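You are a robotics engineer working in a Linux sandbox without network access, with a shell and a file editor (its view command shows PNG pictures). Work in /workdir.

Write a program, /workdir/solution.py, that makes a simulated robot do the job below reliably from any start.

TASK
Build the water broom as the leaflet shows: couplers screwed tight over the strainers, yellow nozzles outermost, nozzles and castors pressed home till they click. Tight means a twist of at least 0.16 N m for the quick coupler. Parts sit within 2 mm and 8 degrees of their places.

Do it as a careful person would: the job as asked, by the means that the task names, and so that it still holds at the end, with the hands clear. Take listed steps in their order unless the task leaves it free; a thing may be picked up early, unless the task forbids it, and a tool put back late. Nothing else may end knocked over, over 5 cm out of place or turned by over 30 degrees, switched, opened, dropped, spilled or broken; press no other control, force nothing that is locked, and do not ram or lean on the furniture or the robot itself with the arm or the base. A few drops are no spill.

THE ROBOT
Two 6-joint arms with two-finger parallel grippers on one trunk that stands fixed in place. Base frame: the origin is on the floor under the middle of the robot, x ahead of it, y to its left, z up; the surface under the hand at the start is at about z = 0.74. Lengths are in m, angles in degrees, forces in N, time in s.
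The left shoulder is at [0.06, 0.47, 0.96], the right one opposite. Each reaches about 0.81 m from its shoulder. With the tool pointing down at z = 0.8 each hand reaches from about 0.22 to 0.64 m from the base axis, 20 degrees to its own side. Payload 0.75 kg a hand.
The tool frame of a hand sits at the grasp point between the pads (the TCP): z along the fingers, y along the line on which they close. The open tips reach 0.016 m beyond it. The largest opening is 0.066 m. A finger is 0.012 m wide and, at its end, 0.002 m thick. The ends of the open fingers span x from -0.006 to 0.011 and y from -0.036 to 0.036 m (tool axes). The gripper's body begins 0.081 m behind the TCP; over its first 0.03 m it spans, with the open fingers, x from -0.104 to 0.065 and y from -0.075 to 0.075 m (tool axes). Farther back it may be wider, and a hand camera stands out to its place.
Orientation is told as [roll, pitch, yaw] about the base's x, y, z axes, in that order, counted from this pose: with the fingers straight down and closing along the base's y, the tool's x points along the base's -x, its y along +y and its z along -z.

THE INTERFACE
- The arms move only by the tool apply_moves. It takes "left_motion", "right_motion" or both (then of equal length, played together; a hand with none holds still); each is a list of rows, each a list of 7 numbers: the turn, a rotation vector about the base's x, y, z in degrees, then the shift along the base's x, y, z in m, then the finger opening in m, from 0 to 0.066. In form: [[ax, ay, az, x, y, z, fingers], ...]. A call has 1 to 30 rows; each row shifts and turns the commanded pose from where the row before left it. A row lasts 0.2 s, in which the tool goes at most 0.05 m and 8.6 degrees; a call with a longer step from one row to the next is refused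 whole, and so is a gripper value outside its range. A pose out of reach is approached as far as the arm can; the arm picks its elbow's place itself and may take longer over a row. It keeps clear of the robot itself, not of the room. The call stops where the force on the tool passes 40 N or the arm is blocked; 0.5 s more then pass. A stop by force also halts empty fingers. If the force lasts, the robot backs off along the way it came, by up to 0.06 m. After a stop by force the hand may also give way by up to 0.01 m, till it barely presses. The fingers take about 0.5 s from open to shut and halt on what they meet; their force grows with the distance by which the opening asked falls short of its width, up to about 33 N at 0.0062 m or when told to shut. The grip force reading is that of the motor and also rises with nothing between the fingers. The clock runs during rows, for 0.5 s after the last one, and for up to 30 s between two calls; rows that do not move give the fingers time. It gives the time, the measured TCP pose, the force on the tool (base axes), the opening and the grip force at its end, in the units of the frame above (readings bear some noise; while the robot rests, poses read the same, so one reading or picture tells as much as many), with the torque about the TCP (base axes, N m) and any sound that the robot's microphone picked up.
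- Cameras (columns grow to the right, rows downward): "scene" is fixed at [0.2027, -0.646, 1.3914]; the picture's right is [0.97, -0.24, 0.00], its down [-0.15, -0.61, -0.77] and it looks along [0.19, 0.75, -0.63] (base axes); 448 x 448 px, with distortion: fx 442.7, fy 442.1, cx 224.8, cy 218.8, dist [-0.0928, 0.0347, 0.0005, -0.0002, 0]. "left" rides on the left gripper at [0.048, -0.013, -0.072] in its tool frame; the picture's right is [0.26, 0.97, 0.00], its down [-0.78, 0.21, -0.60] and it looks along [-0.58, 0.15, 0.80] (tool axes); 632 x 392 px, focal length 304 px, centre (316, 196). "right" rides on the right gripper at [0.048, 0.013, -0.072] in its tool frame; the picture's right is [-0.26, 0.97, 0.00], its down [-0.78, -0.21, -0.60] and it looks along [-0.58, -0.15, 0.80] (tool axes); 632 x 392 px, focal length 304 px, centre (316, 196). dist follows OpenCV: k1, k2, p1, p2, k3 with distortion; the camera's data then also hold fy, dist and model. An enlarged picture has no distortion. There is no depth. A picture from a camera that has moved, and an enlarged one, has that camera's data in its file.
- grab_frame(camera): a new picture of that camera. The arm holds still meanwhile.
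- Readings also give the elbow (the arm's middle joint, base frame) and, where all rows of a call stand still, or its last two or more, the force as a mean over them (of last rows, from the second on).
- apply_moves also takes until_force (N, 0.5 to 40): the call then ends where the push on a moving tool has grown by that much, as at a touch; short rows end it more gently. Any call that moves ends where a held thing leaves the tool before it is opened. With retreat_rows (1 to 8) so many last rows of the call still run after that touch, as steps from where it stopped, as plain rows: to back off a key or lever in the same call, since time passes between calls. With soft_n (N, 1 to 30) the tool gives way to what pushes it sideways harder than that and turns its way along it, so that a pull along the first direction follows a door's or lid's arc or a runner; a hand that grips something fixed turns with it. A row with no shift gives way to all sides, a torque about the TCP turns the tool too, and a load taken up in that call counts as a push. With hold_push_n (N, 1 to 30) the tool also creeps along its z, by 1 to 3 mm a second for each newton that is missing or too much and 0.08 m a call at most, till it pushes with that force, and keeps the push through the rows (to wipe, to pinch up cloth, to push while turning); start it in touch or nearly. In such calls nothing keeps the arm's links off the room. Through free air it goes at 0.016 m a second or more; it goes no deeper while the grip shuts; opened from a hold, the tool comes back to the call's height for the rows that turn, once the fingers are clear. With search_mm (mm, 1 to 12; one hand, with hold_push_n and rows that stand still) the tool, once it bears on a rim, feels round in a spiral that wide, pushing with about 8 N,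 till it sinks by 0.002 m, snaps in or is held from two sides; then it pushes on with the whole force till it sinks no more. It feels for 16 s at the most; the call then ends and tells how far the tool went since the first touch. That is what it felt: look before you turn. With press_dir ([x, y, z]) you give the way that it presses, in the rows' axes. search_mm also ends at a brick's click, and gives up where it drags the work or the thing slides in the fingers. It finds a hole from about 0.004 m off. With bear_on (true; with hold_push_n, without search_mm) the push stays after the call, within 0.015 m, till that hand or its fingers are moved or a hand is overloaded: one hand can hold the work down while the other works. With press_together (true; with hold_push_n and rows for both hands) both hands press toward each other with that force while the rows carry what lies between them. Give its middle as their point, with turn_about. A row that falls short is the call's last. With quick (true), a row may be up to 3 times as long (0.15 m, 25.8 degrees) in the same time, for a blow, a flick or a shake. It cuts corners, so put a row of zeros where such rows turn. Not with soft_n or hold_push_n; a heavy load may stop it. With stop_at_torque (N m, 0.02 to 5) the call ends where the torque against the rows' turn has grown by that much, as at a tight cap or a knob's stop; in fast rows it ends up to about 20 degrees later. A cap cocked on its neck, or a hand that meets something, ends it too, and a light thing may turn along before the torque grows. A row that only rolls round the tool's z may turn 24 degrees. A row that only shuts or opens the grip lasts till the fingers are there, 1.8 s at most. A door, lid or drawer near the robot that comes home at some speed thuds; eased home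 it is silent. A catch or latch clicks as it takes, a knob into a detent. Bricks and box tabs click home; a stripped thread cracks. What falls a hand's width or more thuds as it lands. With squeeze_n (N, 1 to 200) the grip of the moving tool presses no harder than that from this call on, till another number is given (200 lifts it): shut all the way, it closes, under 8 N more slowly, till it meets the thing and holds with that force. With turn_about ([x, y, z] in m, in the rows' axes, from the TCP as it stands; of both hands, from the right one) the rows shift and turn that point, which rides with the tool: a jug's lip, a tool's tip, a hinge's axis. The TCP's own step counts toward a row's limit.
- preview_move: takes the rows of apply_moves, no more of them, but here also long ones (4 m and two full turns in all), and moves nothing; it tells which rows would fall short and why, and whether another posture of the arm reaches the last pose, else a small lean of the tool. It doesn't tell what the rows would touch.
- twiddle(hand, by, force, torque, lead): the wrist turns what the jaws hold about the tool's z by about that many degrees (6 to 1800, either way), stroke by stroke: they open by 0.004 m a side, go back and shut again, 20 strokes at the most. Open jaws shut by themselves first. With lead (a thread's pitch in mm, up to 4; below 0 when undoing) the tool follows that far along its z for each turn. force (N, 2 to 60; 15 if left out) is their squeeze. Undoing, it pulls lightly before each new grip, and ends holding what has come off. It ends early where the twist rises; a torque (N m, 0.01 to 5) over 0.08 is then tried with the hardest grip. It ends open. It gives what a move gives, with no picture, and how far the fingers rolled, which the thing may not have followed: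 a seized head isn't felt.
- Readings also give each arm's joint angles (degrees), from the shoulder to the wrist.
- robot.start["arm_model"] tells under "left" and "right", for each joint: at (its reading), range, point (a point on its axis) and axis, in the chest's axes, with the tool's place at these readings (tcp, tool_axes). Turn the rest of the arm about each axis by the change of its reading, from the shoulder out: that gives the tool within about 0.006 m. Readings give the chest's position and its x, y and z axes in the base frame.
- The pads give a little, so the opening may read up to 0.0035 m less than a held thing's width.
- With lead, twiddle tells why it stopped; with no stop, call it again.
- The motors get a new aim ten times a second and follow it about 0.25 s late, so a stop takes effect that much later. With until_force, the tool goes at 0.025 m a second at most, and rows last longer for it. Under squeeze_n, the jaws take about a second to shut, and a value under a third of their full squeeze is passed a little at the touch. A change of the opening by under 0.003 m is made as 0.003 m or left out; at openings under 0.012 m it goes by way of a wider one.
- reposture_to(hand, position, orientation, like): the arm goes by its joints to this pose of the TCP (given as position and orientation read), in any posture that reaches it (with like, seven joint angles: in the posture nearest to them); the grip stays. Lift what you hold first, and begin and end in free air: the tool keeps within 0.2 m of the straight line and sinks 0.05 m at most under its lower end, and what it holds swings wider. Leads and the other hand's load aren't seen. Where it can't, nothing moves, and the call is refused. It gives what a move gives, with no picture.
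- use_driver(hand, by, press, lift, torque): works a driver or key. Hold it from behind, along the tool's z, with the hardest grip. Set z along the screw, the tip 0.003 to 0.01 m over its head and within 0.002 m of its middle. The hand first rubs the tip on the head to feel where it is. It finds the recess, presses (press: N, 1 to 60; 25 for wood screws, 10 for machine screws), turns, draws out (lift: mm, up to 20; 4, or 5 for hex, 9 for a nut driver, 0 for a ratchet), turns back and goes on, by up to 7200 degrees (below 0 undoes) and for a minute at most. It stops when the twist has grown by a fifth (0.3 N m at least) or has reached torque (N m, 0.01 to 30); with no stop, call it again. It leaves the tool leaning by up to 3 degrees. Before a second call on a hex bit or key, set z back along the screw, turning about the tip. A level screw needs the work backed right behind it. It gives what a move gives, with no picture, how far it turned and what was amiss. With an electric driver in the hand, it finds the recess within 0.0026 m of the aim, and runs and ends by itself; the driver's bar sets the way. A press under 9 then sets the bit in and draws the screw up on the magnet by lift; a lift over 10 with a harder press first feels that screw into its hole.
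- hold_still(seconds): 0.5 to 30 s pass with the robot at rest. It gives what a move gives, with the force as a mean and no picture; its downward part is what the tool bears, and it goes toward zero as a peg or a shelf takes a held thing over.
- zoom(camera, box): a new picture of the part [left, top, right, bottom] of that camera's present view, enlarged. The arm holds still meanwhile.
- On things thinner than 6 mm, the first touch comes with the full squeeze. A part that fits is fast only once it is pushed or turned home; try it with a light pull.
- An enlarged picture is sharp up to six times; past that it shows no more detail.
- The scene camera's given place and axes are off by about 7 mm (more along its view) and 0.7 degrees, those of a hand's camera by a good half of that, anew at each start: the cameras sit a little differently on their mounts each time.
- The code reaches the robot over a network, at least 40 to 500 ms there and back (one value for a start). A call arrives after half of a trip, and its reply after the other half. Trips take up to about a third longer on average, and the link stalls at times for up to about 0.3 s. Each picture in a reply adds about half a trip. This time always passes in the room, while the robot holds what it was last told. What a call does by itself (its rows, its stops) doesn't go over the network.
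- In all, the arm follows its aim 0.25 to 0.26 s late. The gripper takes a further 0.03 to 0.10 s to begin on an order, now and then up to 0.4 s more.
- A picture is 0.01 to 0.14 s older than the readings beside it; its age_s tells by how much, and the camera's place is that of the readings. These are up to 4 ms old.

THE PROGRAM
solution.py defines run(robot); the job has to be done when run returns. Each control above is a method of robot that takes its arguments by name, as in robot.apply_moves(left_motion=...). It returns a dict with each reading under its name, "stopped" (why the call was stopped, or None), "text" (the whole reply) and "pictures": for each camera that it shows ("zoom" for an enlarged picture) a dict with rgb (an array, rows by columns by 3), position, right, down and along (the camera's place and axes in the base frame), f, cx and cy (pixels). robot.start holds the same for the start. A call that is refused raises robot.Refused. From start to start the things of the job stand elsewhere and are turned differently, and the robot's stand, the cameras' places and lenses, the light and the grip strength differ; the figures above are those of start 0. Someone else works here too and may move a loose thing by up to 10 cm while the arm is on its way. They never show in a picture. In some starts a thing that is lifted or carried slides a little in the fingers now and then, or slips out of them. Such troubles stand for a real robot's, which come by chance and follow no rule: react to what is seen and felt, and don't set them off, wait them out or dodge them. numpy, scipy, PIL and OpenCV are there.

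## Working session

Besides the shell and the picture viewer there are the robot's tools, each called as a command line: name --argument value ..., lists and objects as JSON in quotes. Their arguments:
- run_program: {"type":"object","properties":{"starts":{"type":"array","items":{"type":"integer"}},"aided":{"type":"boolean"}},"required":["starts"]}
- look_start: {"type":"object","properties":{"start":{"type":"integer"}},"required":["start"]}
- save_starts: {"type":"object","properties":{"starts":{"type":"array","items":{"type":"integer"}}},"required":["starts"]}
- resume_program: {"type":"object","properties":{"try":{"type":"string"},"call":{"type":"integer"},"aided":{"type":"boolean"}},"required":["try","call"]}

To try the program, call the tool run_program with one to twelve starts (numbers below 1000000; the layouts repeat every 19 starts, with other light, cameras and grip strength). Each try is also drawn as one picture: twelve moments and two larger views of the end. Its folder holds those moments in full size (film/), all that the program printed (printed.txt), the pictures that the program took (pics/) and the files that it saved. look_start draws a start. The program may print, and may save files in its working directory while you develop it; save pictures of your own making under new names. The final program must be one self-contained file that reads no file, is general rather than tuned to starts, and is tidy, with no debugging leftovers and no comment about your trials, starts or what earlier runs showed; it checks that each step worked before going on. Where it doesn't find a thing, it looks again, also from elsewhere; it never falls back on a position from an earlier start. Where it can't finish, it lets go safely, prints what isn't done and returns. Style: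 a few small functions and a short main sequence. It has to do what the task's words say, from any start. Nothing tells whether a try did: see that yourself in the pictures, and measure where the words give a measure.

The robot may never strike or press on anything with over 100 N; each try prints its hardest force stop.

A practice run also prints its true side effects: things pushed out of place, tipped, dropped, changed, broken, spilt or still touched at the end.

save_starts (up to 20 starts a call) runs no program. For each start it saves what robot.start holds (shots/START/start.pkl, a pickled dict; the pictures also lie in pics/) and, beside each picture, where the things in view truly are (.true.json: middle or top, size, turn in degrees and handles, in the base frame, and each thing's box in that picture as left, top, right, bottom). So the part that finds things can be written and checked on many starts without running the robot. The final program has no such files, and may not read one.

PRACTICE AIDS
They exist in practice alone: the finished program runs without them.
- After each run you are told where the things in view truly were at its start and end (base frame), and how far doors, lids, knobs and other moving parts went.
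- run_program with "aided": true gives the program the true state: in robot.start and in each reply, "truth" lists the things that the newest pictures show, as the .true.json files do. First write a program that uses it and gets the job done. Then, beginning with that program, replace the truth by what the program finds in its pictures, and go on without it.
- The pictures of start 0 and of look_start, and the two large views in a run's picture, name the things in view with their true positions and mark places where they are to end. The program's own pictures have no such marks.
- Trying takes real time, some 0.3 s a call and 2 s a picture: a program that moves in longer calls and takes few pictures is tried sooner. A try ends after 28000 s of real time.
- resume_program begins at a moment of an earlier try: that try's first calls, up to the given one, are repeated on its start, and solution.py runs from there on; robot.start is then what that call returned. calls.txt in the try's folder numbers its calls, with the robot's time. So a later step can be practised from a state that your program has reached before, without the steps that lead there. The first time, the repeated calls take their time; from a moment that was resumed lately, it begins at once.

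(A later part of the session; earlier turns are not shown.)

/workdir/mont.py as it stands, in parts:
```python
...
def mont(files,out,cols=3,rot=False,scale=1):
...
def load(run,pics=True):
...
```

```bash
cd /workdir && cat see.py arm.py
```

```text
from models import *


def spread(turning, shifting):
    return np.diag(np.r_[np.ones(3) * turning * DEG, np.ones(3) * shifting * MM])


def fit(pics, things, T, freedom, screens=(), rough=True, reaches=(6, 3)):
    """Fits things, posed relative to T in the camera's frame, to the pictures' edges.
    Gives the pose, the share of edge points that were found, their number, and the fit's information."""
    def traces(x):
        moved = nudged(T, x)
        found = [Trace(pic, [(s, moved @ A) for s, A in things], moved[:3, 3], screens) for pic in pics]
        return [t for t in found if len(t.uv) >= 10]

    x, share, information = np.zeros(6), 0.0, np.zeros((6, 6))
    for reach in [None] * rough + list(reaches):
        seen = traces(x)
        if not seen:
            return T, 0.0, 0, information
        if reach is None:
            x = search(seen[-1], freedom)
        else:
            step, share, information = polish(seen, freedom, x, reach)
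            x = x + step
    return nudged(T, x), share, sum(len(t.uv) for t in seen), information


def find_mount(pic, told, opening):
    """Where the camera truly sits on the gripper, from its view of the fingertips."""
    fingers = [(fingers_shape(opening), np.eye(4))]
    fits = [fit([pic], fingers, shifted(inv(told), np.array([dx, dy, 0]) * MM), spread(0.1, 3))
            for dx in (-4, 0, 4) for dy in (-4, 0, 4)]
    return inv(max(fits, key=lambda f: f[1])[0])


def likeliest(pic, camera, shape, poses, shifts, free, count, sigma=3.0):
    """Of the poses, each moved by each of the shifts, so many unlike ones that lie best on the picture's edges.
    free marks the pixels that the fingers do not hide."""
    found = []
    for T in poses:
        eye = apply(inv(T), camera[:3, 3])
        pts, dirs = shape.edges(eye)
        keep = np.arange(0, len(pts), len(pts) // 500 + 1)
        keep = keep[~shape.hides(pts[keep], eye)]
        seen = inv(camera) @ T
        pts, dirs = apply(seen, pts[keep]), dirs[keep] @ seen[:3, :3].T
        along = pic.project(pts + dirs * MM) - pic.project(pts)
        way = np.rint(np.arctan2(along[:, 0], -along[:, 1]) * 8 / np.pi).astype(int) % 8
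        uv = pic.project(pts + (shifts @ camera[:3, :3])[:, None])
        u, v = np.moveaxis(np.clip(np.rint(uv).astype(int), 0, pic.size - 1), 2, 0)
        far = ((pic.nearest_edges()[way, v, u] - uv) ** 2).sum(2)
        score = ((np.exp(-far / (2 * sigma ** 2)) - 0.3) * (free[v, u] & pic.inside(uv))).mean(1)
        found += [(score[k], shifted(T, shifts[k])) for k in np.argsort(-score)[:5 * count]]
    best = []
    for score, T in sorted(found, key=lambda f: -f[0]):
        if len(best) < count and all(np.abs(gap(T, B) / spread(25, 15).diagonal()).max() > 1 for B in best):
            best.append(T)
    return best


def outline(pic, solids, T, grow=0):
    """The pixels that convex solids, posed by T in the camera's frame, cover."""
    mask = np.zeros(pic.rgb.shape[:2], np.uint8)
    for corners in solids:
        pts = apply(T, corners)
        if pts[:, 2].max() > 0.01:
            hull = cv2.convexHull(np.rint(pic.project(pts).clip(-2e4, 2e4)).astype(np.int32))
            cv2.fillConvexPoly(mask, hull, 1)
    return cv2.dilate(mask, np.ones((2 * grow + 1,) * 2, np.uint8)) > 0


def grid(xs, ys, step):
    x, y = np.meshgrid(np.arange(*xs, step), np.arange(*ys, step))
    return np.c_[x.ravel(), y.ravel(), 0 * x.ravel()]


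def swaying(point, pivot, turning, shifting):
    """How a thing at point seems to move when the camera is turned about pivot and shifted."""
    freedom = spread(turning, shifting)
    freedom[3:, :3] = np.cross(np.eye(3), point - pivot).T * turning * DEG
    return freedom
from see import *


# ---------------------------------------------------------------- the arms

UPPER_ARM, FOREARM, HAND = 0.306, 0.300, 0.1997
WIDE = 0.066
CRUISE = 0.125
JOINT_LOW, JOINT_HIGH = np.array([-120, -50, 27, -172, 6, -172]), np.array([120, 78, 160, 172, 122, 172])
DOWN = np.diag([-1.0, 1, -1])
SLACK = np.array([0.3, 0.65, 0.4, 0.15, 0.15, 0.45]) * DEG
JITTER = np.array([0.1, 0.12, 0.12, 0.1, 0.1, 0.15]) * DEG


def forward(shoulder, q):
    R = turn(UP * q[0]) @ turn(EY * q[1])
    elbow = shoulder + UPPER_ARM * R[:, 2]
    R = R @ turn(EY * q[2])
    wrist = elbow + FOREARM * R[:, 2]
    R = R @ turn(UP * q[3]) @ turn(EY * q[4]) @ turn(UP * q[5])
    return pose(wrist + HAND * R[:, 2], R)


def inverse(shoulder, T):
    """The joint angles for a tool pose, with the elbow up and the wrist bent forward."""
    v = T[:3, 3] - HAND * T[:3, 2] - shoulder
    bend = np.arccos(np.clip((v @ v - UPPER_ARM ** 2 - FOREARM ** 2) / (2 * UPPER_ARM * FOREARM), -1, 1))
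    lift = angle(v, UP) - np.arctan2(FOREARM * np.sin(bend), UPPER_ARM + FOREARM * np.cos(bend))
    waist = np.arctan2(v[1], v[0])
    R = (turn(UP * waist) @ turn(EY * (lift + bend))).T @ T[:3, :3]
    return np.array([waist, lift, bend, np.arctan2(R[1, 2], R[0, 2]), np.arccos(np.clip(R[2, 2], -1, 1)),
                     np.arctan2(R[2, 1], -R[2, 0])])


def tool_axes(azimuth, tilt):
    """The tool leaning from straight down toward azimuth, with its camera underneath."""
    return turn(UP * azimuth) @ turn(-EY * tilt) @ DOWN


class Arm:
    """One arm. Its poses are in the bench's frame, and corrected by the error that its camera has shown."""

    def __init__(self, robot, hand):
        self.robot, self.hand = robot, hand
        self.side = 1 if hand == "left" else -1
        self.shoulder = np.array([0.06, 0.47 * self.side, 0.96])
        self.base, self.error, self.lag = pose((0, 0, -0.74)), np.zeros(6), np.zeros(6)
        self.opening, self.held, self.parked = WIDE, None, False
        self.take_in(robot.start)
        first = Picture(robot.start["pictures"][hand])
        self.told_mount = inv(self.read) @ first.read
        self.mount = find_mount(first, self.told_mount, self.width)

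    def take_in(self, reply):
        axes = Rotation.from_euler("xyz", reply[self.hand + "_orientation"], degrees=True).as_matrix() @ DOWN
        self.read = pose(reply[self.hand + "_position"], axes)
        self.width, self.reply = reply[self.hand + "_width"], reply

    @property
    def tool(self):
        return self.base @ nudged(self.read, self.error)

    @property
    def camera(self):
        return self.tool @ self.mount

    @property
    def q(self):
        return inverse(self.shoulder, self.read)

    def correct(self, camera):
        """Takes in where the camera was seen to be."""
        self.error = gap(inv(self.base) @ camera @ inv(self.mount), self.read)

    def joints(self, T):
        return inverse(self.shoulder, nudged(inv(self.base) @ T, -self.error))

    def pose_at(self, q):
        return self.base @ nudged(forward(self.shoulder, q), self.error)

    def bearing(self, point):
        return np.arctan2(*(point - apply(self.base, self.shoulder))[1::-1])

    def ease(self, T):
        """How many degrees the joints keep from their limits, a stretched elbow and a straight wrist at T."""
        q = self.joints(T) / DEG
        return np.minimum(q - JOINT_LOW, JOINT_HIGH - q).min()

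    def follow(self, path, rest=False, **options):
        """Goes through path, a list of joint angles, or of finger openings to take up on the way. Each aim leads
        by the joint's slack the way it is moving; with rest it is taken back at the end, lest the joint creep on."""
        q, lag, aims = self.q, self.lag, []
        aim, rows = forward(self.shoulder, q + lag), []
        for step in path:
            if np.ndim(step):
                lag, q = np.where(np.abs(step - q) > 0.01 * DEG, np.sign(step - q) * SLACK, lag), step
            else:
                self.opening = float(step)
            aims.append((q + lag, self.opening))
        if rest:
            aims, lag = aims + [aims[-1], aims[-1], (q, self.opening)], 0 * lag
        for angles, opening in aims:
            step, aim = gap(forward(self.shoulder, angles), aim), forward(self.shoulder, angles)
            n = int(max(np.linalg.norm(step[:3]) / (8.5 * DEG), np.linalg.norm(step[3:]) / 0.049)) + 1
            rows += [[*(step[:3] / DEG / n).tolist(), *(step[3:] / n).tolist(), opening]] * n
        self.lag, self.parked = lag, False
        for i in range(0, len(rows), 30):
            self.take_in(self.robot.apply_moves(**{self.hand + "_motion": rows[i:i + 30]}, **options))
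            if self.reply["stopped"]:
                self.lag = 0 * lag
                return False
        return True

    def line(self, T, step=0.02, start=None):
        """A straight path to T."""
        start = self.tool if start is None else start
        way = gap(T, start)
        n = int(max(np.linalg.norm(way[:3]) / (7 * DEG), np.linalg.norm(way[3:]) / step)) + 1
        return [self.joints(nudged(start, way * k / n)) for k in range(1, n + 1)]

    def swing(self, q0, q1):
        """A path by the joints from q0 to q1."""
        poses = [forward(self.shoulder, q) for q in np.linspace(q0, q1, 9)]
        steps = np.array([gap(a, b) for a, b in zip(poses[1:], poses)])
        n = int(8 * max(np.linalg.norm(steps[:, :3], axis=1).max() / (8 * DEG),
                        np.linalg.norm(steps[:, 3:], axis=1).max() / 0.04)) + 1
        return list(np.linspace(q0, q1, n + 1)[1:])

    def travel(self, T):
        """A path to T that rises over everything on the bench, crosses, and comes straight down."""
        body = hand_points(WIDE)[::3]

        def shortfall(pose_):
            return max(0, CRUISE - apply(pose_, body)[:, 2].min()) + (0.02 if self.held else 0)

        up, over = (shifted(P, UP * shortfall(P)) for P in (self.tool, T))
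        across = self.swing(self.joints(up), self.joints(over))
        for q in across[:-1]:
            P = self.pose_at(q)
            q[1] -= shortfall(P) / np.linalg.norm(P[:3, 3] - apply(self.base, self.shoulder))
        return self.line(up, 0.03) + across + self.line(T, 0.025, over)

    def correction(self, T, tolerance):
        """How far off T the tool is, in tolerances, and the joint angles that should do better. A big joint
        steps too coarsely for small errors, so it is left alone where the others can do without it."""
        q, tool = self.q, self.tool
        miss = gap(T, tool) / tolerance
        J = np.array([gap(self.pose_at(q + d * 1e-4), tool) / 1e-4 / tolerance for d in np.eye(6)]).T
        options = []
        for big in np.ndindex(2, 2, 2):
            A = J * np.r_[big, 1, 1, 1]
            step = np.linalg.solve(A.T @ A + np.eye(6) / (8 * DEG) ** 2, A.T @ miss)
            options.append((np.sum((miss - A @ step) ** 2) + np.sum((A * JITTER) ** 2), q + step))
        return np.abs(miss).max(), min(options, key=lambda o: o[0])[1]

    def settle(self, T, tolerance, tries=5):
        for _ in range(tries):
            miss, q = self.correction(T, tolerance)
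            if miss < 1:
                return True
            self.follow([q], rest=True)
        return self.correction(T, tolerance)[0] < 1

    def picture(self):
        pic = Picture(self.robot.grab_frame(camera=self.hand)["pictures"][self.hand])
        self.read = pic.read @ inv(self.told_mount)
        return pic

    def enlarged(self, pic, point, radius):
        """An enlarged part of the present view pic, round a ball."""
        seen = apply(inv(self.camera), point)
        half = np.clip(radius * pic.f / max(seen[2], 0.02) / pic.size[1], 1 / 12, 1 / 2) * pic.size
        middle = np.clip(pic.project(seen), half, pic.size - half)
        box = [int(round(v)) for v in (*(middle - half), *(middle + half))]
        return Picture(self.robot.zoom(camera=self.hand, box=box)["pictures"]["zoom"])
```

```bash
cd /workdir && cat scene.py plan.py
```

```text
from arm import *


# ---------------------------------------------------------------- the parts and where they lie

class Kind:
    """A sort of part. Lengths are given in mm: its height, the radius it lies on, the height of the middle of
    its coloured solids, the height and radius at which it is gripped, and the lowest that fingertips may reach."""

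    def __init__(self, name, colour, shape, coloured, sizes, rolls=(0,)):
        self.name, self.colour, self.shape, self.rolls = name, colour, shape, np.array(rolls) * DEG
        self.height, self.radius, self.middle, self.grip, self.girth, self.low = np.array(sizes) * MM
        self.coloured = [shape.corners[k] for k in coloured]

    def resting(self, point, step):
        """Its poses at rest over a point of a level surface, turned in steps: lying, upright and upside down."""
        lying = [pose(point + UP * self.radius - heading(a) * self.middle,
                      turn(UP * a) @ turn(EY * np.pi / 2) @ turn(UP * (roll + np.pi / 2)))
                 for a in np.arange(0, 2 * np.pi, step) for roll in self.rolls]
        turns = np.arange(0, 2 * np.pi, step) if self.name == "castor" else self.rolls
        upright = [pose(point, turn(UP * a)) for a in turns]
        return lying, upright, [T @ pose(UP * self.height, DOWN) for T in upright]


STRAINER = Kind("strainer", "blue", strainer_shape(), [1], (20, 6.6, 15, 16, 6.7, 11.5))
COUPLER = Kind("coupler", "brass", coupler_shape(), [0, 1, 2], (35.5, 12.7, 18, 26, 12.85, 15), (0, 20, 40))
YELLOW = Kind("yellow nozzle", "yellow", nozzle_shape(), [1], (26, 10.5, 19.5, 19.5, 10.5, 14))
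GREEN = Kind("green nozzle", "green", nozzle_shape(), [1], (26, 10.5, 19.5, 19.5, 10.5, 14))
SPACER = Kind("spacer", "red", spacer_shape(), [0], (14, 11, 7, 7, 10.9, 2.5))
CASTOR = Kind("castor", "black", castor_shape(), [0, 1, 2], (67, 12, 33, 10, 10.9, 1), (0, 180))
KINDS = STRAINER, COUPLER, YELLOW, GREEN, SPACER, CASTOR
BENCH, SURROUNDINGS = bench_shape(), surroundings_shape()
PLACE = np.eye(4)
AREA = (-0.305, 0.055), (-0.285, 0.44)
LIKELY, SURE = 0.8, 0.97


def colours(pic, table):
    """A mask for each colour of part, judged against the table's colour under the same light."""
    r, g, b = np.moveaxis(np.log(pic.smooth + 6) - table, 2, 0)
    warm = (g - b > 0.22) & (r - g > -0.4)
    return {"blue": (b - g + 0.6 * (r - g) > 0.3) & (g - r > 0.3), "red": r - g > 0.4, "brass": warm,
            "green": (g - r > 0.75) & (g - b > 0.05), "yellow": warm & (g - b > 0.6),
            "black": (r < -0.9) & (np.abs(b - g - 0.33) < 0.25) & (np.abs(g - r - 0.3) < 0.25)}


def evidence(pic, kind, T, share, mask, free):
    """How well a fitted pose explains the picture: by its edges, and by the colour within its outline."""
    covered = outline(pic, kind.coloured, T)
    near = outline(pic, kind.shape.corners, T, grow=int(2 * MM * pic.f / T[2, 3]))
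    rim = outline(pic, kind.shape.corners, T, grow=int(5 * MM * pic.f / T[2, 3])) & ~near
    inside = (mask & covered & free).sum() / max((covered & free).sum(), 1)
    return share + 0.4 * min(inside, 0.6) - 0.5 * (mask & rim & free).sum() / max((rim & free).sum(), 1)


def fit_part(pics, camera, kind, T, freedom, screens, rough=True):
    """Fits a part, starting from the pose T. Gives the pose, the share of edge points found and their number."""
    centre = pose(UP * kind.height / 2)
    T, share, count, _ = fit(pics, [(kind.shape, inv(centre))], inv(camera) @ T @ centre, freedom, screens, rough)
    return camera @ T @ inv(centre), share, count


def recognise(pic, camera, kinds, point, table, free, screens):
    """The evidence for, kind and pose of the part that an enlarged picture most likely shows over point."""
    masks, results = colours(pic, table), [(0, None, None)]
    sigma = 1.3 * MM * pic.f / np.linalg.norm(point - camera[:3, 3])

    def try_out(kind, T):
        T, share, count = fit_part([pic], camera, kind, T, spread(8, 2.5), screens)
        if count > 40:
            results.append((evidence(pic, kind, inv(camera) @ T, share, masks[kind.colour], free), kind, T))

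    for kind in kinds:
        reach = 0.35 * kind.height + 4 * MM
        shifts = grid((-reach, reach), (-reach, reach), 1.2 * MM + kind.height / 50)
        for poses, count in zip(kind.resting(point, 15 * DEG), (4, 1, kind not in (CASTOR, SPACER))):
            for T in likeliest(pic, camera, kind.shape, poses, shifts, free, count, sigma):
                try_out(kind, T)
    for _ in range(3):
        best, kind, T = max(results, key=lambda r: r[0])
        if kind is None or best > SURE:
            break
        for axis in np.r_[np.eye(3), -np.eye(3)]:
            try_out(kind, about(apply(T, UP * kind.height / 2), T[:3, :3] @ axis * 18 * DEG) @ T)
        if max(r[0] for r in results) < best + 0.03:
            break
    return max(results, key=lambda r: r[0])


class Part:
    def __init__(self, kind, T):
        self.kind, self.T, self.seat, self.failures = kind, T, None, 0

    @property
    def centre(self):
        return apply(self.T, UP * self.kind.height / 2)


def support(point):
    """The point of the table or of a plate that lies under point."""
    on_plate = -0.181 < point[0] < -0.089 and 0.033 < abs(point[1]) < 0.217
    return np.r_[point[:2], 0.017 * on_plate]


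class View:
    """A picture from a hand's camera. The bench's edges in it show where the camera truly is."""

    def __init__(self, arm, parts=(), turning=1.0, shifting=3.0):
        self.arm, self.pic = arm, arm.picture()
        self.fingers = (fingers_shape(arm.width), inv(arm.mount), MM)
        self.held = [(arm.held.kind.shape, inv(arm.camera) @ arm.tool @ arm.grip, 2 * MM)] if arm.held else []
        self.fitted = [(p.kind.shape, p.T) for p in parts if p.seat is not None]
        self.sure = self.register([self.pic], turning, shifting)

    def register(self, pics, turning, shifting, rough=True):
        arm, T = self.arm, inv(self.arm.camera)
        freedom = swaying(T[:3, 3], inv(arm.mount)[:3, 3], turning, shifting)
        T, self.share, self.count, _ = fit(pics, [(BENCH, PLACE)] + self.fitted, T, freedom, [self.fingers] + self.held, rough)
        if self.share > 0.62 and self.count > 120:
            arm.correct(inv(T))
            return True
        return False

    def free(self, pic):
        return ~outline(pic, self.fingers[0].corners, self.fingers[1], int(pic.f / 70))

    def screens(self):
        return [self.fingers, (BENCH, inv(self.arm.camera), -MM)]

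    def table_colour(self):
        pic, T = self.pic, inv(self.arm.camera)
        pts = apply(T, grid(*AREA, 0.008))
        uv = pic.project(pts[pts[:, 2] > 0.02])
        uv = uv[pic.inside(uv)]
        bare = self.free(pic) & ~outline(pic, BENCH.corners + SURROUNDINGS.corners, T)
        colour = np.log(np.array([pic.smooth[v, u] for u, v in uv.astype(int) if bare[v, u]]).reshape(-1, 3) + 6)
        if len(colour) > 20:
            self.arm.table = np.median(colour, 0)
        return self.arm.table

    def spots(self):
        """The colours and places of the patches that may be parts."""
        pic, camera = self.pic, self.arm.camera
        T, found = inv(camera), []
        masks = colours(pic, self.table_colour())
        free = self.free(pic) & ~outline(pic, SURROUNDINGS.corners, T)
        tops = [corners[corners[:, 2] > 0.016] for corners in BENCH.corners if corners[:, 0].min() < -0.15]
        masks["black"] &= ~outline(pic, BENCH.corners, T, 1) | outline(pic, tops, T)
        scale = pic.f * MM / camera[2, 3] * 0.85
        for colour, size, least in (("blue", 4, 0.1), ("red", 7, 0.15), ("green", 6, 0.15), ("brass", 8, 0.15),
                                    ("black", 15, 0.13)):
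            blur = cv2.GaussianBlur((masks[colour] & free).astype(np.float32), (0, 0), size * scale)
            for v, u in np.argwhere((blur > least) & (blur == cv2.dilate(blur, np.ones((int(3 * size * scale) | 1,) * 2)))):
                ray = camera[:3, :3] @ pic.ray((u, v))
                hits = [camera[:3, 3] + ray * (z + 0.014 - camera[2, 3]) / ray[2] for z in (0.017, 0)]
                point = support(hits[0]) if support(hits[0])[2] else hits[1] * [1, 1, 0]
                inside = all(lo < x < hi for x, (lo, hi) in zip(point, AREA))
                if inside and ray[2] < -0.7 * np.linalg.norm(ray):
                    found.append((colour, point))
        return found

    def identify(self, kinds, point):
        size = max(kind.height for kind in kinds)
        pic = self.arm.enlarged(self.pic, point + UP * 0.012, 0.6 * size + 0.012)
        return recognise(pic, self.arm.camera, kinds, point, self.arm.table, self.free(pic), self.screens())

    def shows(self, point, radius):
        """Whether a ball is wholly in sight."""
        uv = self.pic.project(apply(inv(self.arm.camera), point + circle(radius, 0, 12)))
        return self.pic.inside(uv).all() and self.free(self.pic)[tuple(uv.astype(int).T[::-1])].all()
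from scene import *


# ---------------------------------------------------------------- choosing grasps

class Obstacles:
    """The table, the bench and the parts, as convex solids."""

    def __init__(self, parts):
        things = [(BENCH, PLACE), (SURROUNDINGS, PLACE)] + [(p.kind.shape, p.T) for p in parts]
        self.planes = [planes @ inv(T) for shape, T in things for planes in shape.solids]
        corners = [apply(T, c) for shape, T in things for c in shape.corners]
        self.lo, self.hi = (np.array([f(c, 0) for c in corners]) + d for f, d in ((np.min, -0.012), (np.max, 0.012)))

    def room(self, pts, margin=0.0):
        """The least room that the points have beyond their margins, up to a few mm."""
        room = np.minimum(pts[:, 2] + MM - margin, 5 * MM).min()
        margin = margin * np.ones(len(pts))
        for k in np.flatnonzero(((self.lo < pts.max(0)) & (self.hi > pts.min(0))).all(1)):
            near = ((pts > self.lo[k]) & (pts < self.hi[k])).all(1)
            if near.any():
                planes = self.planes[k]
                room = min(room, ((pts[near] @ planes[:, :3].T + planes[:, 3]).max(1) - margin[near]).min())
        return room


@functools.lru_cache(None)
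def hand_cloud(opening, back=0.0):
    """The gripper's points, with those that it sweeps when it backs off, and the margin that each should keep."""
    pts = hand_points(opening)
    margin = 1.5 * MM + 0.03 * (0.016 - pts[:, 2])
    if back:
        return np.r_[pts, pts[::2] - UP * back], np.r_[margin, margin[::2]]
    return pts, margin


def hand_room(obstacles, T, opening, back=0.0):
    pts, margin = hand_cloud(round(opening, 4), back)
    return obstacles.room(apply(T, pts), margin)


def grasp_pose(kind, tilt, depth, around=0.0):
    """The tool in the part's frame, tilted against its axis, with the axis so deep between the fingertips."""
    R = tool_axes(around, tilt)
    drop = -min(R[2] @ [x * MM, 0, depth] for x in (-4.3, 6))
    height = max(kind.grip, kind.low + drop) if abs(tilt) < 70 * DEG else kind.grip
    return pose(UP * height - R[:, 2] * (0.016 - depth), R)


def usable(arm, T):
    """The joints' ease at T and above it, where the tool points down enough."""
    if T[2, 2] > -np.cos(66 * DEG) or abs(T[2, 1]) > 0.45:
        return -1
    return min(arm.ease(T), arm.ease(shifted(T, UP * 0.05)) + 1, arm.ease(shifted(T, UP * 0.12)) + 5)


def merit(ease, room):
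    return min(ease, 12) / 12 + min(room, 4 * MM) / (2 * MM) - 3 * (room < 0)


Grasp = collections.namedtuple("Grasp", "merit arm tilt around G opening")
DEPTHS = 9 * MM, 6.5 * MM, 4 * MM
BACK_OFF = 0.04
HEADINGS = np.arange(24) * 15 * DEG
SEATING_TILTS = np.array([25, 33, 40, 46, 52, 57, 62]) * DEG
CARRYING_TILTS = np.array([0, 15, -15, 30, -30, 45, 55, 70, -70, 90, -90, 110, -110, 125, -125, 135, -135, 145]) * DEG
GOOD = 1.5


def grasps(arm, kind, T, obstacles, tilts):
    """The best way to take a part at T for each of the tilts."""
    found = []
    level = np.arctan2(-T[2, 1], -T[2, 0])
    upright = abs(T[2, 2]) > 0.8
    arounds = HEADINGS if upright else level + np.r_[0, 12, -12, 24, -24, 180, 168, 192, 156, 204] * DEG
    if kind is CASTOR:
        arounds = [a * DEG + side for a in (0, 10, -10, 20, -20) for side in (-np.pi / 2, np.pi / 2)]
    for tilt in tilts:
        options = []
        for around in arounds:
            ease = usable(arm, T @ grasp_pose(kind, tilt, DEPTHS[0], around))
            for depth, spare in itertools.product(DEPTHS, (12 * MM, 7 * MM)) if ease > 0 else ():
                G, opening = grasp_pose(kind, tilt, depth, around), 2 * kind.girth + spare
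                room = hand_room(obstacles, T @ G, opening, BACK_OFF)
                worth = merit(ease, room) + (depth + spare / 2 - 15 * MM) / (6 * MM) - 3 * abs((T @ G)[2, 1])
                options.append(Grasp(worth, arm, tilt, around, G, opening))
                if room > 3 * MM or room < -12 * MM:
                    break
        found += [max(options, key=lambda g: g.merit)] if options else []
    return found


def setting(arm, kind, G, poses, obstacles):
    """The merit and the tool pose of the best of the poses to set a part down in."""
    options = [(-99, None)]
    for T in poses:
        ease = usable(arm, T @ G)
        if ease > 0:
            room = hand_room(obstacles, T @ G, 2 * kind.girth + 8 * MM, BACK_OFF)
            options.append((merit(ease, room) + ease / 100, T @ G))
    return max(options, key=lambda o: o[0])


def seatings(kind, point):
    turns = np.array([90, 87, 93, -90, -87, -93]) * DEG if kind is CASTOR else HEADINGS
    return [pose(point, turn(UP * a)) for a in turns]


Move = collections.namedtuple("Move", "merit part grasp tool direct")


class Planner:
    """Finds the next move that brings a part of some kind to a seat: straight there, or by a resting place
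    from which it can be taken in a better way or by the other arm."""

    def __init__(self, arms, parts, kind, seat):
        self.arms, self.parts, self.kind, self.seat = arms, parts, kind, seat
        fitted = Obstacles([p for p in parts if p.seat is not None and np.linalg.norm((p.T[:3, 3] - seat)[:2]) > 0.01])
        arounds = (70 * DEG, 90 * DEG, 110 * DEG) if kind is CASTOR else (0,)
        self.tilts = {arm: [tilt for tilt in SEATING_TILTS if any(
            setting(arm, kind, grasp_pose(kind, tilt, DEPTHS[0], a), seatings(kind, seat), fitted)[0] > 0
            for a in arounds)] for arm in arms}

    def direct(self, part, T, obstacles, seat_obstacles):
        moves = [Move(-99, part, None, None, True)]
        for arm in self.arms:
            for grasp in grasps(arm, self.kind, T, obstacles, self.tilts[arm]):
                if grasp.merit > min(moves[-1].merit, 0):
                    worth, tool = setting(arm, self.kind, grasp.G, seatings(self.kind, self.seat), seat_obstacles)
                    moves.append(Move(min(worth, grasp.merit) + 0.1 * (worth + grasp.merit) - 0.5 * grasp.tilt,
                                      part, grasp, tool, True))
                    moves.sort(key=lambda m: m.merit)
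        return moves[-1]

    def resting_places(self, others):
        places = [support(p) for p in grid((-0.255, -0.1), (-0.2, 0.26), 0.02)]
        flat = [p for p in places if all(support(p + d)[2] == p[2] for d in circle(0.6 * self.kind.height + 0.008, 0, 8))
                and (p[2] == 0 or (p[0] > -0.14 and abs(p[1]) < 0.16 and self.kind is not CASTOR))]
        space = [min([np.linalg.norm((o.centre - p)[:2]) - o.kind.height / 2 for o in others] + [0.08]) for p in flat]
        middle = apply(self.arms[0].base, np.zeros(3))[1]
        ranked, chosen = sorted(zip(flat, space), key=lambda f: 0.1 * abs(f[0][1] - middle) - f[1]), []
        for p, room in ranked:
            if room > 0.6 * self.kind.height + 0.008 and all(np.linalg.norm(p - c) > 0.05 for c in chosen):
                chosen.append(p)
        return chosen[:8]

    def rests(self, grasp, point):
        """The poses in which a part held by grasp can be left at point."""
        kind, side = self.kind, grasp.around + np.pi * (grasp.tilt < 0)
        if kind is CASTOR:
            side = np.sign(np.sin(side)) * np.pi / 2
        if abs(grasp.tilt) < 50 * DEG and kind in (STRAINER, COUPLER, SPACER):
            return [pose(point, turn(UP * a)) for a in HEADINGS[::4]]
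        if kind is SPACER and abs(grasp.tilt) < 60 * DEG:
            return [pose(point, turn(UP * a)) for a in HEADINGS[::2]]
        return [pose(point + UP * kind.radius - heading(a) * kind.height / 2,
                     turn(UP * a) @ turn(EY * np.pi / 2) @ turn(-UP * side)) for a in HEADINGS[::2]]

    def relay(self, part, others, obstacles, seat_obstacles):
        firsts = [g for arm in self.arms for g in grasps(arm, self.kind, part.T, obstacles, CARRYING_TILTS)]
        best = Move(-99, part, None, None, False)
        firsts = sorted(firsts, key=lambda g: 0.3 * (part.T @ g.G)[2, 2] - g.merit)[:5]
        for point in self.resting_places(others):
            onward = {}
            for grasp in firsts:
                for T in self.rests(grasp, point) if grasp.merit > best.merit + 0.1 else ():
                    worth, tool = setting(grasp.arm, self.kind, grasp.G, [T], obstacles)
                    if worth > best.merit + 0.1:
                        key = tuple(T[:3, 2].round(2))
                        if key not in onward:
                            onward[key] = self.direct(part, T, obstacles, seat_obstacles).merit
                        best = max(best, Move(min(worth, grasp.merit, onward[key]), part, grasp, tool, False),
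                                   key=lambda m: m.merit)
            if best.merit > min(GOOD + 0.5, firsts[0].merit - 0.2 if firsts else -100):
                break
        return best

    def best(self):
        """The best move for any loose part of the kind."""
        loose = [p for p in self.parts if p.kind is self.kind and p.seat is None]
        moves, scenes = [], []
        for part in loose:
            others = [p for p in self.parts if p is not part]
            scenes.append((part, others, Obstacles(others), Obstacles(
                [p for p in others if p.seat is None or np.linalg.norm((p.T[:3, 3] - self.seat)[:2]) > 0.01])))
            moves.append(self.direct(part, part.T, *scenes[-1][2:]))

        def worth(move):
            return move.merit - 0.8 * (not move.direct) - 0.5 * move.part.failures

        for scene in scenes:
            if max(map(worth, moves)) < GOOD - 0.5:
                moves.append(self.relay(*scene))
        return max(moves, key=worth, default=None)
```

```bash
cd /workdir && cat task.py rec.py e2.py build.py mont.py t9.py; ls runs; cat dev.py
```

```text
from plan import *


def overview(arm, point, distance=0.33):
    """A tool pose from which the camera sees a point of the table as steeply as the arm's reach allows."""
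    for tilt in range(-20, 50, 5):
        R = tool_axes(arm.bearing(point), tilt * DEG)
        T = pose(point - R @ apply(arm.mount, unit(np.array([0.03, -0.27, 1])) * distance), R)
        if arm.ease(T) > 5:
            break
    return T


class Job:
    def __init__(self, robot):
        self.arms = [Arm(robot, "left"), Arm(robot, "right")]
        self.parts = []

    def go(self, arm, T, *more, rest=True):
        """Parks the other arm, and brings this one to T over everything."""
        for other in self.arms:
            if other is not arm and not other.parked:
                self.park(other)
        return arm.follow(arm.travel(T) + list(more), rest)

    def park(self, arm):
        arm.follow(arm.travel(arm.base @ pose((0.27, 0.47 * arm.side, 1.05), DOWN)))
        arm.parked = True

    def find_bench(self):
        for k, arm in enumerate(self.arms):
            point = np.array([0.5, 0.08, 0]) if k == 0 else np.array([-0.05, -0.08, 0])
            self.go(arm, overview(arm, point))
            pic, camera = arm.picture(), arm.camera
            fingers = (fingers_shape(arm.width), inv(arm.mount), MM)
            free = ~outline(pic, fingers[0].corners, fingers[1], 4)
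            near = (np.array([0.57, 0.07, 0]), 0.12, 0.2) if k == 0 else (np.zeros(3), 0.06, 0.06)
            poses = [pose(near[0], turn(UP * a * DEG)) for a in range(-12, 13, 3)]
            shifts = grid((-near[1], near[1]), (-near[2], near[2]), 0.005)
            fits = []
            for T in likeliest(pic, camera, BENCH, poses, shifts, free, 4):
                T = inv(camera) @ T
                fits.append(fit([pic], [(BENCH, PLACE)], T, spread(3, 6), [fingers], reaches=(6, 3, 3)))
            T, share, count, _ = max(fits, key=lambda f: (f[1] - 0.5) * f[2])
            if k == 0:
                B = camera @ T
                base = inv(pose(B[:3, 3] * [1, 1, 0], turn(UP * np.arctan2(B[1, 0], B[0, 0])))) @ arm.base
                for each in self.arms:
                    each.base = base
            arm.correct(inv(T))
            say('bench', arm.hand, share, count, arm.error * U6, inv(arm.base)[:3, 3] * 1e3)
            self.scan(arm)

    def scan(self, arm):
        """Adds the parts that the camera shows now and that are not known yet."""
        view = View(arm, self.parts)
        for colour, point in view.spots():
            kinds = [kind for kind in KINDS if kind.colour == colour or (colour, kind) == ("brass", YELLOW)]
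            size = kinds[0].height

            def known(point, reach):
                return any(p.kind in kinds and np.linalg.norm((p.centre - point)[:2]) < reach for p in self.parts)

            if not known(point, 0.5 * size + 0.002) and view.shows(point + UP * 0.012, 0.6 * size):
                score, kind, T = view.identify(kinds, point)
                say('  spot', colour, point * 1e3, round(score, 2), kind and kind.name)
                if score > LIKELY and not known(Part(kind, T).centre, 0.012):
                    self.parts.append(Part(kind, T))

    def survey(self):
        for arm, places in ((self.arms[1], ((-0.05, -0.22), (-0.22, -0.2), (-0.22, -0.05))),
                            (self.arms[0], ((-0.22, 0.08), (-0.22, 0.25), (-0.05, 0.28), (-0.05, 0.12)))):
            for x, y in places:
                self.go(arm, overview(arm, np.array([x, y, 0])))
                self.scan(arm)
import pickle, time
np.set_printoptions(linewidth=200, suppress=True, precision=2)
U6 = np.array([1 / DEG] * 3 + [1e3] * 3)
class Rec:
    def __init__(s, robot):
        s.r = robot; s.start = robot.start; s.Refused = robot.Refused; s.f = open('log.pk', 'wb'); s.n = 0
        s.note('start', {}, robot.start)
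    def note(s, n, k, r, dt=0):
        r = dict(r); r['pictures'] = {c: dict(p, rgb=None, jpg=cv2.imencode('.png', p['rgb'])[1]) for c, p in r.get('pictures', {}).items()}
        pickle.dump((n, k, r, dt), s.f); s.f.flush()
    def __getattr__(s, n):
        f = getattr(s.r, n)
        def g(**k):
            t = time.time(); r = f(**k); s.n += 1; s.note(n, k, r, time.time() - t); return r
        return g
def say(*a):
    print(f'[{REC.n}]', *a, file=LOG, flush=True)
def run(robot):
    global REC, LOG
    LOG = open('say.txt', 'w'); REC = robot = Rec(robot); job = Job(robot)
    t0 = time.process_time()
    job.find_bench(); job.survey()
    print(collections.Counter(p.kind.name for p in job.parts), time.process_time() - t0)
    pickle.dump(dict(parts=[(p.kind.name, p.T) for p in job.parts], arms=[(a.base, a.error, a.mount, a.told_mount, a.table) for a in job.arms]), open('state.pkl', 'wb'))
    if abs(robot.start['left_position'][0] - 0.37) < 1e-3:
        L, R = job.arms
        job.park(L)
        R.follow(R.travel(R.base @ pose((0.35, -0.12, 0.97), tool_axes(1.2, 0.9))))
        for roll in (-100, -10, 80):
            L.follow(L.travel(L.base @ pose((0.42, 0.14, 0.9), tool_axes(roll * DEG, 0))), True)
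            R.picture()
import sys,re
out=[]
for f in sys.argv[1:]:
    s=open(f).read()
    s=re.sub(r'(?m)^from (geo|models|arm|see|scene|plan|task|rec) import \*\n','',s)
    out.append(s.strip('\n')+'\n')
open('solution.py','w').write('\n\n'.join(out))
import sys,glob,numpy as np
from PIL import Image,ImageDraw
def mont(files,out,cols=3,rot=False,scale=1):
    ims=[]
    for f in files:
        im=Image.open(f).convert('RGB')
        if rot: im=im.rotate(180)
        if scale!=1: im=im.resize((int(im.width*scale),int(im.height*scale)),Image.LANCZOS)
        ImageDraw.Draw(im).text((2,2),f.split('/')[-1],fill=(0,255,255))
        ims.append(im)
    w=max(i.width for i in ims);h=max(i.height for i in ims)
    rows=(len(ims)+cols-1)//cols
    M=Image.new('RGB',(w*cols,h*rows))
    for k,i in enumerate(ims): M.paste(i,((k%cols)*w,(k//cols)*h))
    M.save(out)
if __name__=='__main__':
    a=sys.argv
    mont(a[5:],a[1],int(a[2]),int(a[3]),float(a[4]))
def tile(ims,out='v/a.png',cols=3,scale=1):
    w=max(i.shape[1] for i in ims);h=max(i.shape[0] for i in ims)
    M=np.zeros((h*((len(ims)+cols-1)//cols),w*cols,3),np.uint8)
    for k,i in enumerate(ims): M[(k//cols)*h:(k//cols)*h+i.shape[0],(k%cols)*w:(k%cols)*w+i.shape[1]]=i
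    M=Image.fromarray(M)
    if scale!=1: M=M.resize((int(M.width*scale),int(M.height*scale)),Image.LANCZOS)
    M.save(out)
def shots(run):
    import pickle
    L=pickle.load(open(f'runs/{run}/log.pkl','rb')); last=L[0][2]; out=[]
    for e in L[1:]:
        n,k,r=e[:3]
        if 'left_position' in r: last=r
        for c,p in r['pictures'].items(): out.append(dict(p,cam=k.get('camera'),zoom=c=='zoom',read=last))
    return L[0][2],out
def load(run,pics=True):
    import pickle,cv2
    f=open(f'runs/{run}/log.pk','rb'); L=[]
    while True:
        try: e=pickle.load(f)
        except Exception: return L
        if pics:
            for p in e[2]['pictures'].values(): p['rgb']=cv2.imdecode(p.pop('jpg'),1)
        L.append(e)
from dev import pickle,np
from plan import *
import sys,time,json
KN={'jet strainer':STRAINER,'quick coupler':COUPLER,'yellow nozzle':YELLOW,'green nozzle':GREEN,'height spacer':SPACER,'swivel castor':CASTOR}
def fake(hand,B):
    a=Arm.__new__(Arm); a.hand=hand; a.side=1 if hand=='left' else -1; a.shoulder=np.array([0.06,0.47*a.side,0.96]); a.base=inv(B); a.error=np.zeros(6); return a
S=pickle.load(open(f'runs/{sys.argv[1]}/state.pkl','rb')); arms=[fake(h,inv(S['arms'][0][0])) for h in ('left','right')]
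parts=[Part([k for k in KINDS if k.name==n][0],T) for n,T in S['parts']]
steps=[(STRAINER,y,PORT_TOP-11) for y in PORTS]+[(COUPLER,y,35) for y in PORTS]+[(k,y,57.5) for k,y in zip((YELLOW,GREEN,GREEN,YELLOW),PORTS)]+[(SPACER,y,33) for y in PINS]+[(CASTOR,y,47) for y in PINS]
for kind,y,z in steps:
    seat=np.array([0,y,z])*MM; t0=time.time(); P=Planner(arms,parts,kind,seat); out=f'{kind.name} {y} '
    for k in range(3):
        m=P.best()
        if m is None or m.grasp is None: out+='NONE'; break
        out+=f'| {m.grasp.arm.hand[0]} tilt {m.grasp.tilt/DEG:.0f} m {m.merit:.1f}/{m.grasp.merit:.1f} {"direct" if m.direct else "relay"} {(m.part.centre*1e3).round()} '
        m.part.T=m.tool@inv(m.grasp.G)
        if m.direct: m.part.seat=y; break
    print(out,round(time.time()-t0,1))
002_start1
003_start0
004_start4
005_start5
006_start4
007_start14
007_start3
007_start7
008_start14
009_start0
009_start1
009_start2
009_start3
009_start4
009_start5
009_start6
009_start7
009_start8
009_start9
010_start0
010_start16
010_start17
from geo import *
from mont import *
import pickle
from scipy.optimize import least_squares
np.set_printoptions(linewidth=200,suppress=True,precision=2)
R0=np.diag([-1.,1,-1])
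def readpose(r,h): return pose(r[h+'_position'],Rotation.from_euler('xyz',r[h+'_orientation'],degrees=True).as_matrix()@R0)
def draw(pic,traces,col=(0,255,255),im=None,k=1):
    if im is None: im=cv2.resize(pic.rgb,None,fx=k,fy=k,interpolation=cv2.INTER_CUBIC)
    for t in traces:
        for u,v in (t.uv+0.5)*k-0.5:
            cv2.circle(im,(int(round(u)),int(round(v))),0 if k==1 else 1,col,-1)
    return im
def fit(pics,things,T,spread,screens=(),coarse=True,reaches=(6,3,3)):
    """things posed relative to T (in camera frame)"""
    x=np.zeros(6)
    def tr(p): 
        Tn=nudged(T,x); return Trace(p,[(s,Tn@A) for s,A in things],Tn[:3,3],screens)
    if coarse:
        t=tr(pics[0])
        if len(t.uv)<10: return T,0,[t]
        x=search(t,spread)
    for r in reaches:
        ts=[tr(p) for p in pics]; ts=[t for t in ts if len(t.uv)]
        if not ts: return T,0,[]
        d,sc,H=polish(ts,spread,x,r); x=x+d
    return nudged(T,x),sc,[tr(p) for p in pics]
def calibrate(build,par,views,free,iters=4,reach=4,pw=1.0):
    """views: dicts with pics, T, screens, spread, args (one per pic). Refines shape parameters and poses together."""
    from scipy.spatial import cKDTree
    names=list(free)
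    for it in range(iters):
        nv=len(views);base={};n=len(names)+6*nv;H=np.eye(n);H[:len(names),:len(names)]*=pw;g=np.zeros(n)
        for vi,v in enumerate(views):
            T=v['T'];eye=inv(T)[:3,3];sc=[]
            for pic,arg in zip(v['pics'],v.get('args',[()]*99)):
                if arg not in base: base[arg]=[build(par,*arg)]+[build(dict(par,**{n:par[n]+1e-3}),*arg) for n in names]
                sh=base[arg][0]; P0=apply(T,sh.edges(eye)[0]); D=[]
                for s2 in base[arg][1:]:
                    P1=apply(T,s2.edges(eye)[0]); D.append((P1-P0)/1e-3 if len(P1)==len(P0) else P0*0)
                t=Trace(pic,[(sh,T)],T[:3,3],v['screens'])
                if len(t.uv)<3: continue
                idx=cKDTree(P0).query(t.pts)[1]
                pl,st=t.peaks(reach); like=st*np.exp(-0.5*(pl/(reach/2))**2); share=like/(like.sum(1,keepdims=True)+0.15)
                sc+=list((st*(abs(pl)<1.5)).max(1))
                w=share.sum(1); m=(share*pl).sum(1)/np.maximum(w,1e-6); w=np.sqrt(w/(1+(m/(reach/3))**2))
                A=np.zeros((len(w),n))
                for k in range(len(names)): A[:,k]=(t.rate[:,3:]*D[k][idx]).sum(1)
                A[:,len(names)+6*vi:][:,:v['spread'].shape[1]]=t.rate@v['spread']
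                A*=w[:,None]; H+=A.T@A; g+=A.T@(m*w)
            v['score']=np.mean(sc) if sc else 0
        x=np.linalg.solve(H,g)
        for k,n in enumerate(names): par[n]+=float(x[k])
        for vi,v in enumerate(views): v['T']=nudged(v['T'],v['spread']@x[len(names)+6*vi:][:v['spread'].shape[1]])
    sd=np.sqrt(np.diag(np.linalg.inv(H)))
    print(' '.join(f'{n}={par[n]:.2f}({sd[k]:.2f})' for k,n in enumerate(names)),'| scores',np.array([v['score'] for v in views]))
    return par
def SP(r,t): return np.diag([r*DEG]*3+[t*MM]*3)
```

View /workdir/start0/pics/000_scene.png

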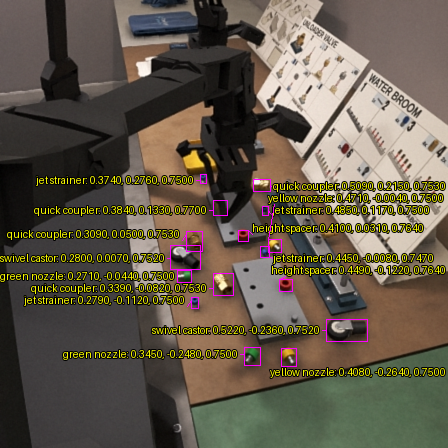

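```bash
cd /workdir && cat runs/010_start0/calls.txt | head -8 && tail -3 runs/010_start0/calls.txt && cat runs/010_start0/printed.txt | head -50; cat runs/010_start0/say.txt; ls runs/010_start0; python3 - <<'E'
import json
print(json.dumps(json.load(open('shots/0/pics/000_scene.true.json')) if False else '',indent=0))
import mont
L=mont.load('009_start0',False)
print(L[3][2].get('truth'))
for e in L[1:4]: print(e[0], e[2]['text'][:900] if e[0]=='apply_moves' else '')
E
```

```text
1 3.8 s apply_moves
2 6.5 s apply_moves
3 6.6 s grab_frame
4 8.8 s grab_frame
5 9.2 s zoom
6 9.7 s zoom
7 10.1 s zoom
8 11.9 s zoom
47 79.4 s grab_frame
48 83.4 s apply_moves
49 83.4 s grab_frame
Counter({'strainer': 4, 'coupler': 4, 'spacer': 2, 'green nozzle': 2, 'yellow nozzle': 2, 'castor': 1}) 24.571383984999997
[3] bench left 0.87818545 1000 [-1.86  2.18 -0.04  8.66  7.41 -0.57] [552.18  -2.97 740.  ]
[5]   spot blue [-63.66 121.83   0.  ] 1.16 strainer
[6]   spot red [-136.42   26.      0.  ] 0.99 spacer
[7]   spot brass [-208.68  -82.8     0.  ] 1.02 coupler
[8]   spot brass [-49.38 224.32   0.  ] 0.95 coupler
[11] bench right 0.9013388 1005 [ 0.97  1.79 -3.02 -0.6   3.68  0.47] [552.18  -2.97 740.  ]
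[13]   spot red [-106.51 -120.55   17.  ] 1.18 spacer
[14]   spot red [-139.64   41.25    0.  ] 0.7 spacer
[15]   spot black [ -49.84 -219.05    0.  ] 1.08 castor
[20]   spot blue [-107.18  -10.31    0.  ] 1.03 strainer
[21]   spot red [-135.9    42.84    0.  ] 0.77 spacer
[22]   spot green [-199.86 -237.6     0.  ] 1.06 green nozzle
[23]   spot brass [-144.04 -252.72    0.  ] 0.98 yellow nozzle
[24]   spot brass [-82.67   6.18   0.  ] 1.07 yellow nozzle
[27]   spot blue [-270.87 -107.63    0.  ] 1.22 strainer
[28]   spot green [-272.37  -39.33    0.  ] 1.08 green nozzle
[29]   spot brass [-165.4   139.92   17.  ] 1.11 coupler
[33]   spot blue [-174.38  283.48    0.  ] 1.11 strainer
[34]   spot brass [-240.76   63.13    0.  ] 1.05 coupler
[39]   spot red [-136.59   44.88   17.  ] 1.12 spacer
calls.txt
film
film.png
log.pk
pics
printed.txt
say.txt
solution.py
state.pkl
""
[{'name': 'jet strainer', 'centre': [0.485, 0.117, 0.75], 'size': [0.013, 0.013, 0.02], 'yaw': 96.0, 'tilt': 0, 'foot_top_z': [0.74, 0.76]}, {'name': 'jet strainer', 'centre': [0.374, 0.276, 0.75], 'size': [0.013, 0.013, 0.02], 'yaw': 76.0, 'tilt': 0, 'foot_top_z': [0.74, 0.76]}, {'name': 'jet strainer', 'centre': [0.279, -0.112, 0.75], 'size': [0.013, 0.013, 0.02], 'yaw': -61.0, 'tilt': 0, 'foot_top_z': [0.74, 0.76]}, {'name': 'jet strainer', 'centre': [0.445, -0.008, 0.747], 'size': [0.013, 0.013, 0.02], 'yaw': -171.0, 'tilt': 90, 'foot_top_z': [0.739, 0.754]}, {'name': 'height spacer', 'centre': [0.41, 0.031, 0.764], 'size': [0.022, 0.022, 0.014], 'yaw': -53.0, 'tilt': 0, 'foot_top_z': [0.757, 0.771]}, {'name': 'height spacer', 'centre': [0.449, -0.122, 0.764], 'size': [0.022, 0.022, 0.014], 'yaw': -177.0, 'tilt': 0, 'foot_top_z': [0.757, 0.771]}, {'name': 'quick coupler', 'centre': [0.509, 0.215, 0.753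], 'size': [0.026, 0.028, 0.036], 'yaw': 146.0, 'tilt': 88, 'foot_top_z': [0.739, 0.766]}, {'name': 'quick coupler', 'centre': [0.309, 0.05, 0.753], 'size': [0.026, 0.028, 0.036], 'yaw': 97.0, 'tilt': 88, 'foot_top_z': [0.739, 0.766]}, {'name': 'quick coupler', 'centre': [0.339, -0.082, 0.753], 'size': [0.026, 0.028, 0.036], 'yaw': -76.0, 'tilt': 88, 'foot_top_z': [0.739, 0.766]}, {'name': 'quick coupler', 'centre': [0.384, 0.133, 0.77], 'size': [0.026, 0.028, 0.036], 'yaw': 93.0, 'tilt': 88, 'foot_top_z': [0.756, 0.783]}, {'name': 'yellow nozzle', 'centre': [0.471, -0.004, 0.75], 'size': [0.021, 0.021, 0.026], 'yaw': 24.0, 'tilt': 90, 'foot_top_z': [0.736, 0.765]}, {'name': 'green nozzle', 'centre': [0.271, -0.044, 0.75], 'size': [0.021, 0.021, 0.026], 'yaw': 176.0, 'tilt': 90, 'foot_top_z': [0.74, 0.761]}, {'name': 'green nozzle', 'centre': [0.345, -0.248, 0.75], 'size': [0.021, 0.021, 0.026], 'yaw': -136.0, 'tilt': 90, 'foot_top_z': [0.74, 0.761]}, {'name': 'yellow nozzle', 'centre': [0.408, -0.264, 0.75], 'size': [0.021, 0.021, 0.026], 'yaw': -82.0, 'tilt': 90, 'foot_top_z': [0.74, 0.761]}, {'name': 'swivel castor', 'centre': [0.28, 0.007, 0.752], 'size': [0.038, 0.025, 0.067], 'yaw': -150.0, 'tilt': 92, 'foot_top_z': [0.738, 0.766]}, {'name': 'swivel castor', 'centre': [0.522, -0.236, 0.752], 'size': [0.038, 0.025, 0.067], 'yaw': -103.0, 'tilt': 92, 'foot_top_z': [0.739, 0.766]}]
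apply_moves time: 2.6
left_position: [0.2689, 0.4685, 1.0556]
left_orientation: [-0.6, -0.6, 0.0]
left_force: [1.9, -0.6, 0.8]
left_torque: [0.03, -0.01, 0.03]
left_width: 0.0659
left_finger_force: 0.1
left_joint angles: [-0.2, -28.9, 0.0, 118.1, 0.6, 90.3, -0.2]
left_elbow: [-0.0331, 0.4701, 1.251]
right_position: [0.326, -0.1351, 0.9943]
right_orientation: [-1.2, 0.9, 0.3]
right_force: [-0.7, -1.6, -0.6]
right_torque: [0.03, 0.0, 0.0]
right_width: 0.0659
right_finger_force: 0.1
right_joint angles: [51.6, 15.1, 0.0, 82.6, 0.0, 83.8, 51.3]
right_elbow: [0.1441, -0.364, 1.2339]
left joints allow a turn about the tool's z of: [170.0, -170.0]
chest position: [0.0001, -0.0002, 0.9599]
chest axes: [[1.0, 0.0, 0.0], [0.0, 1.0, 0.0], [0.0, 0.0, 1.0]]
apply_moves time: 5.0
left_position: [0.2682, 0.4683, 1.0557]
left_orientation: [-0.6, -0.5, 0.0]
left_force: [1.6, -0.7, 0.8]
left_torque: [0.03, -0.04, 0.05]
left_width: 0.0659
left_finger_force: 0.1
left_joint angles: [-0.2, -29.1, 0.0, 118.3, 0.7, 90.3, -0.3]
left_elbow: [-0.0339, 0.47, 1.2509]
right_position: [0.3244, -0.235, 0.987]
right_orientation: [1.2, 20.4, 40.2]
right_force: [-0.1, 0.6, 1.4]
right_torque: [-0.05, 0.0, -0.01]
right_width: 0.0659
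right_finger_force: 0.0
right_joint angles: [40.8, 13.9, 0.0, 88.1, 1.4, 98.3, 0.8]
right_elbow: [0.158, -0.3851, 1.2368]
right joints allow a turn about the tool's z of: [170.0, -170.0]
chest position: [0.0001, -0.0002, 0.9599]
chest axes: [[1.0, 0.0, 0.0], [0.0, 1.0, 0.0], [0.0, 0.0, 1.0]]
grab_frame 
```

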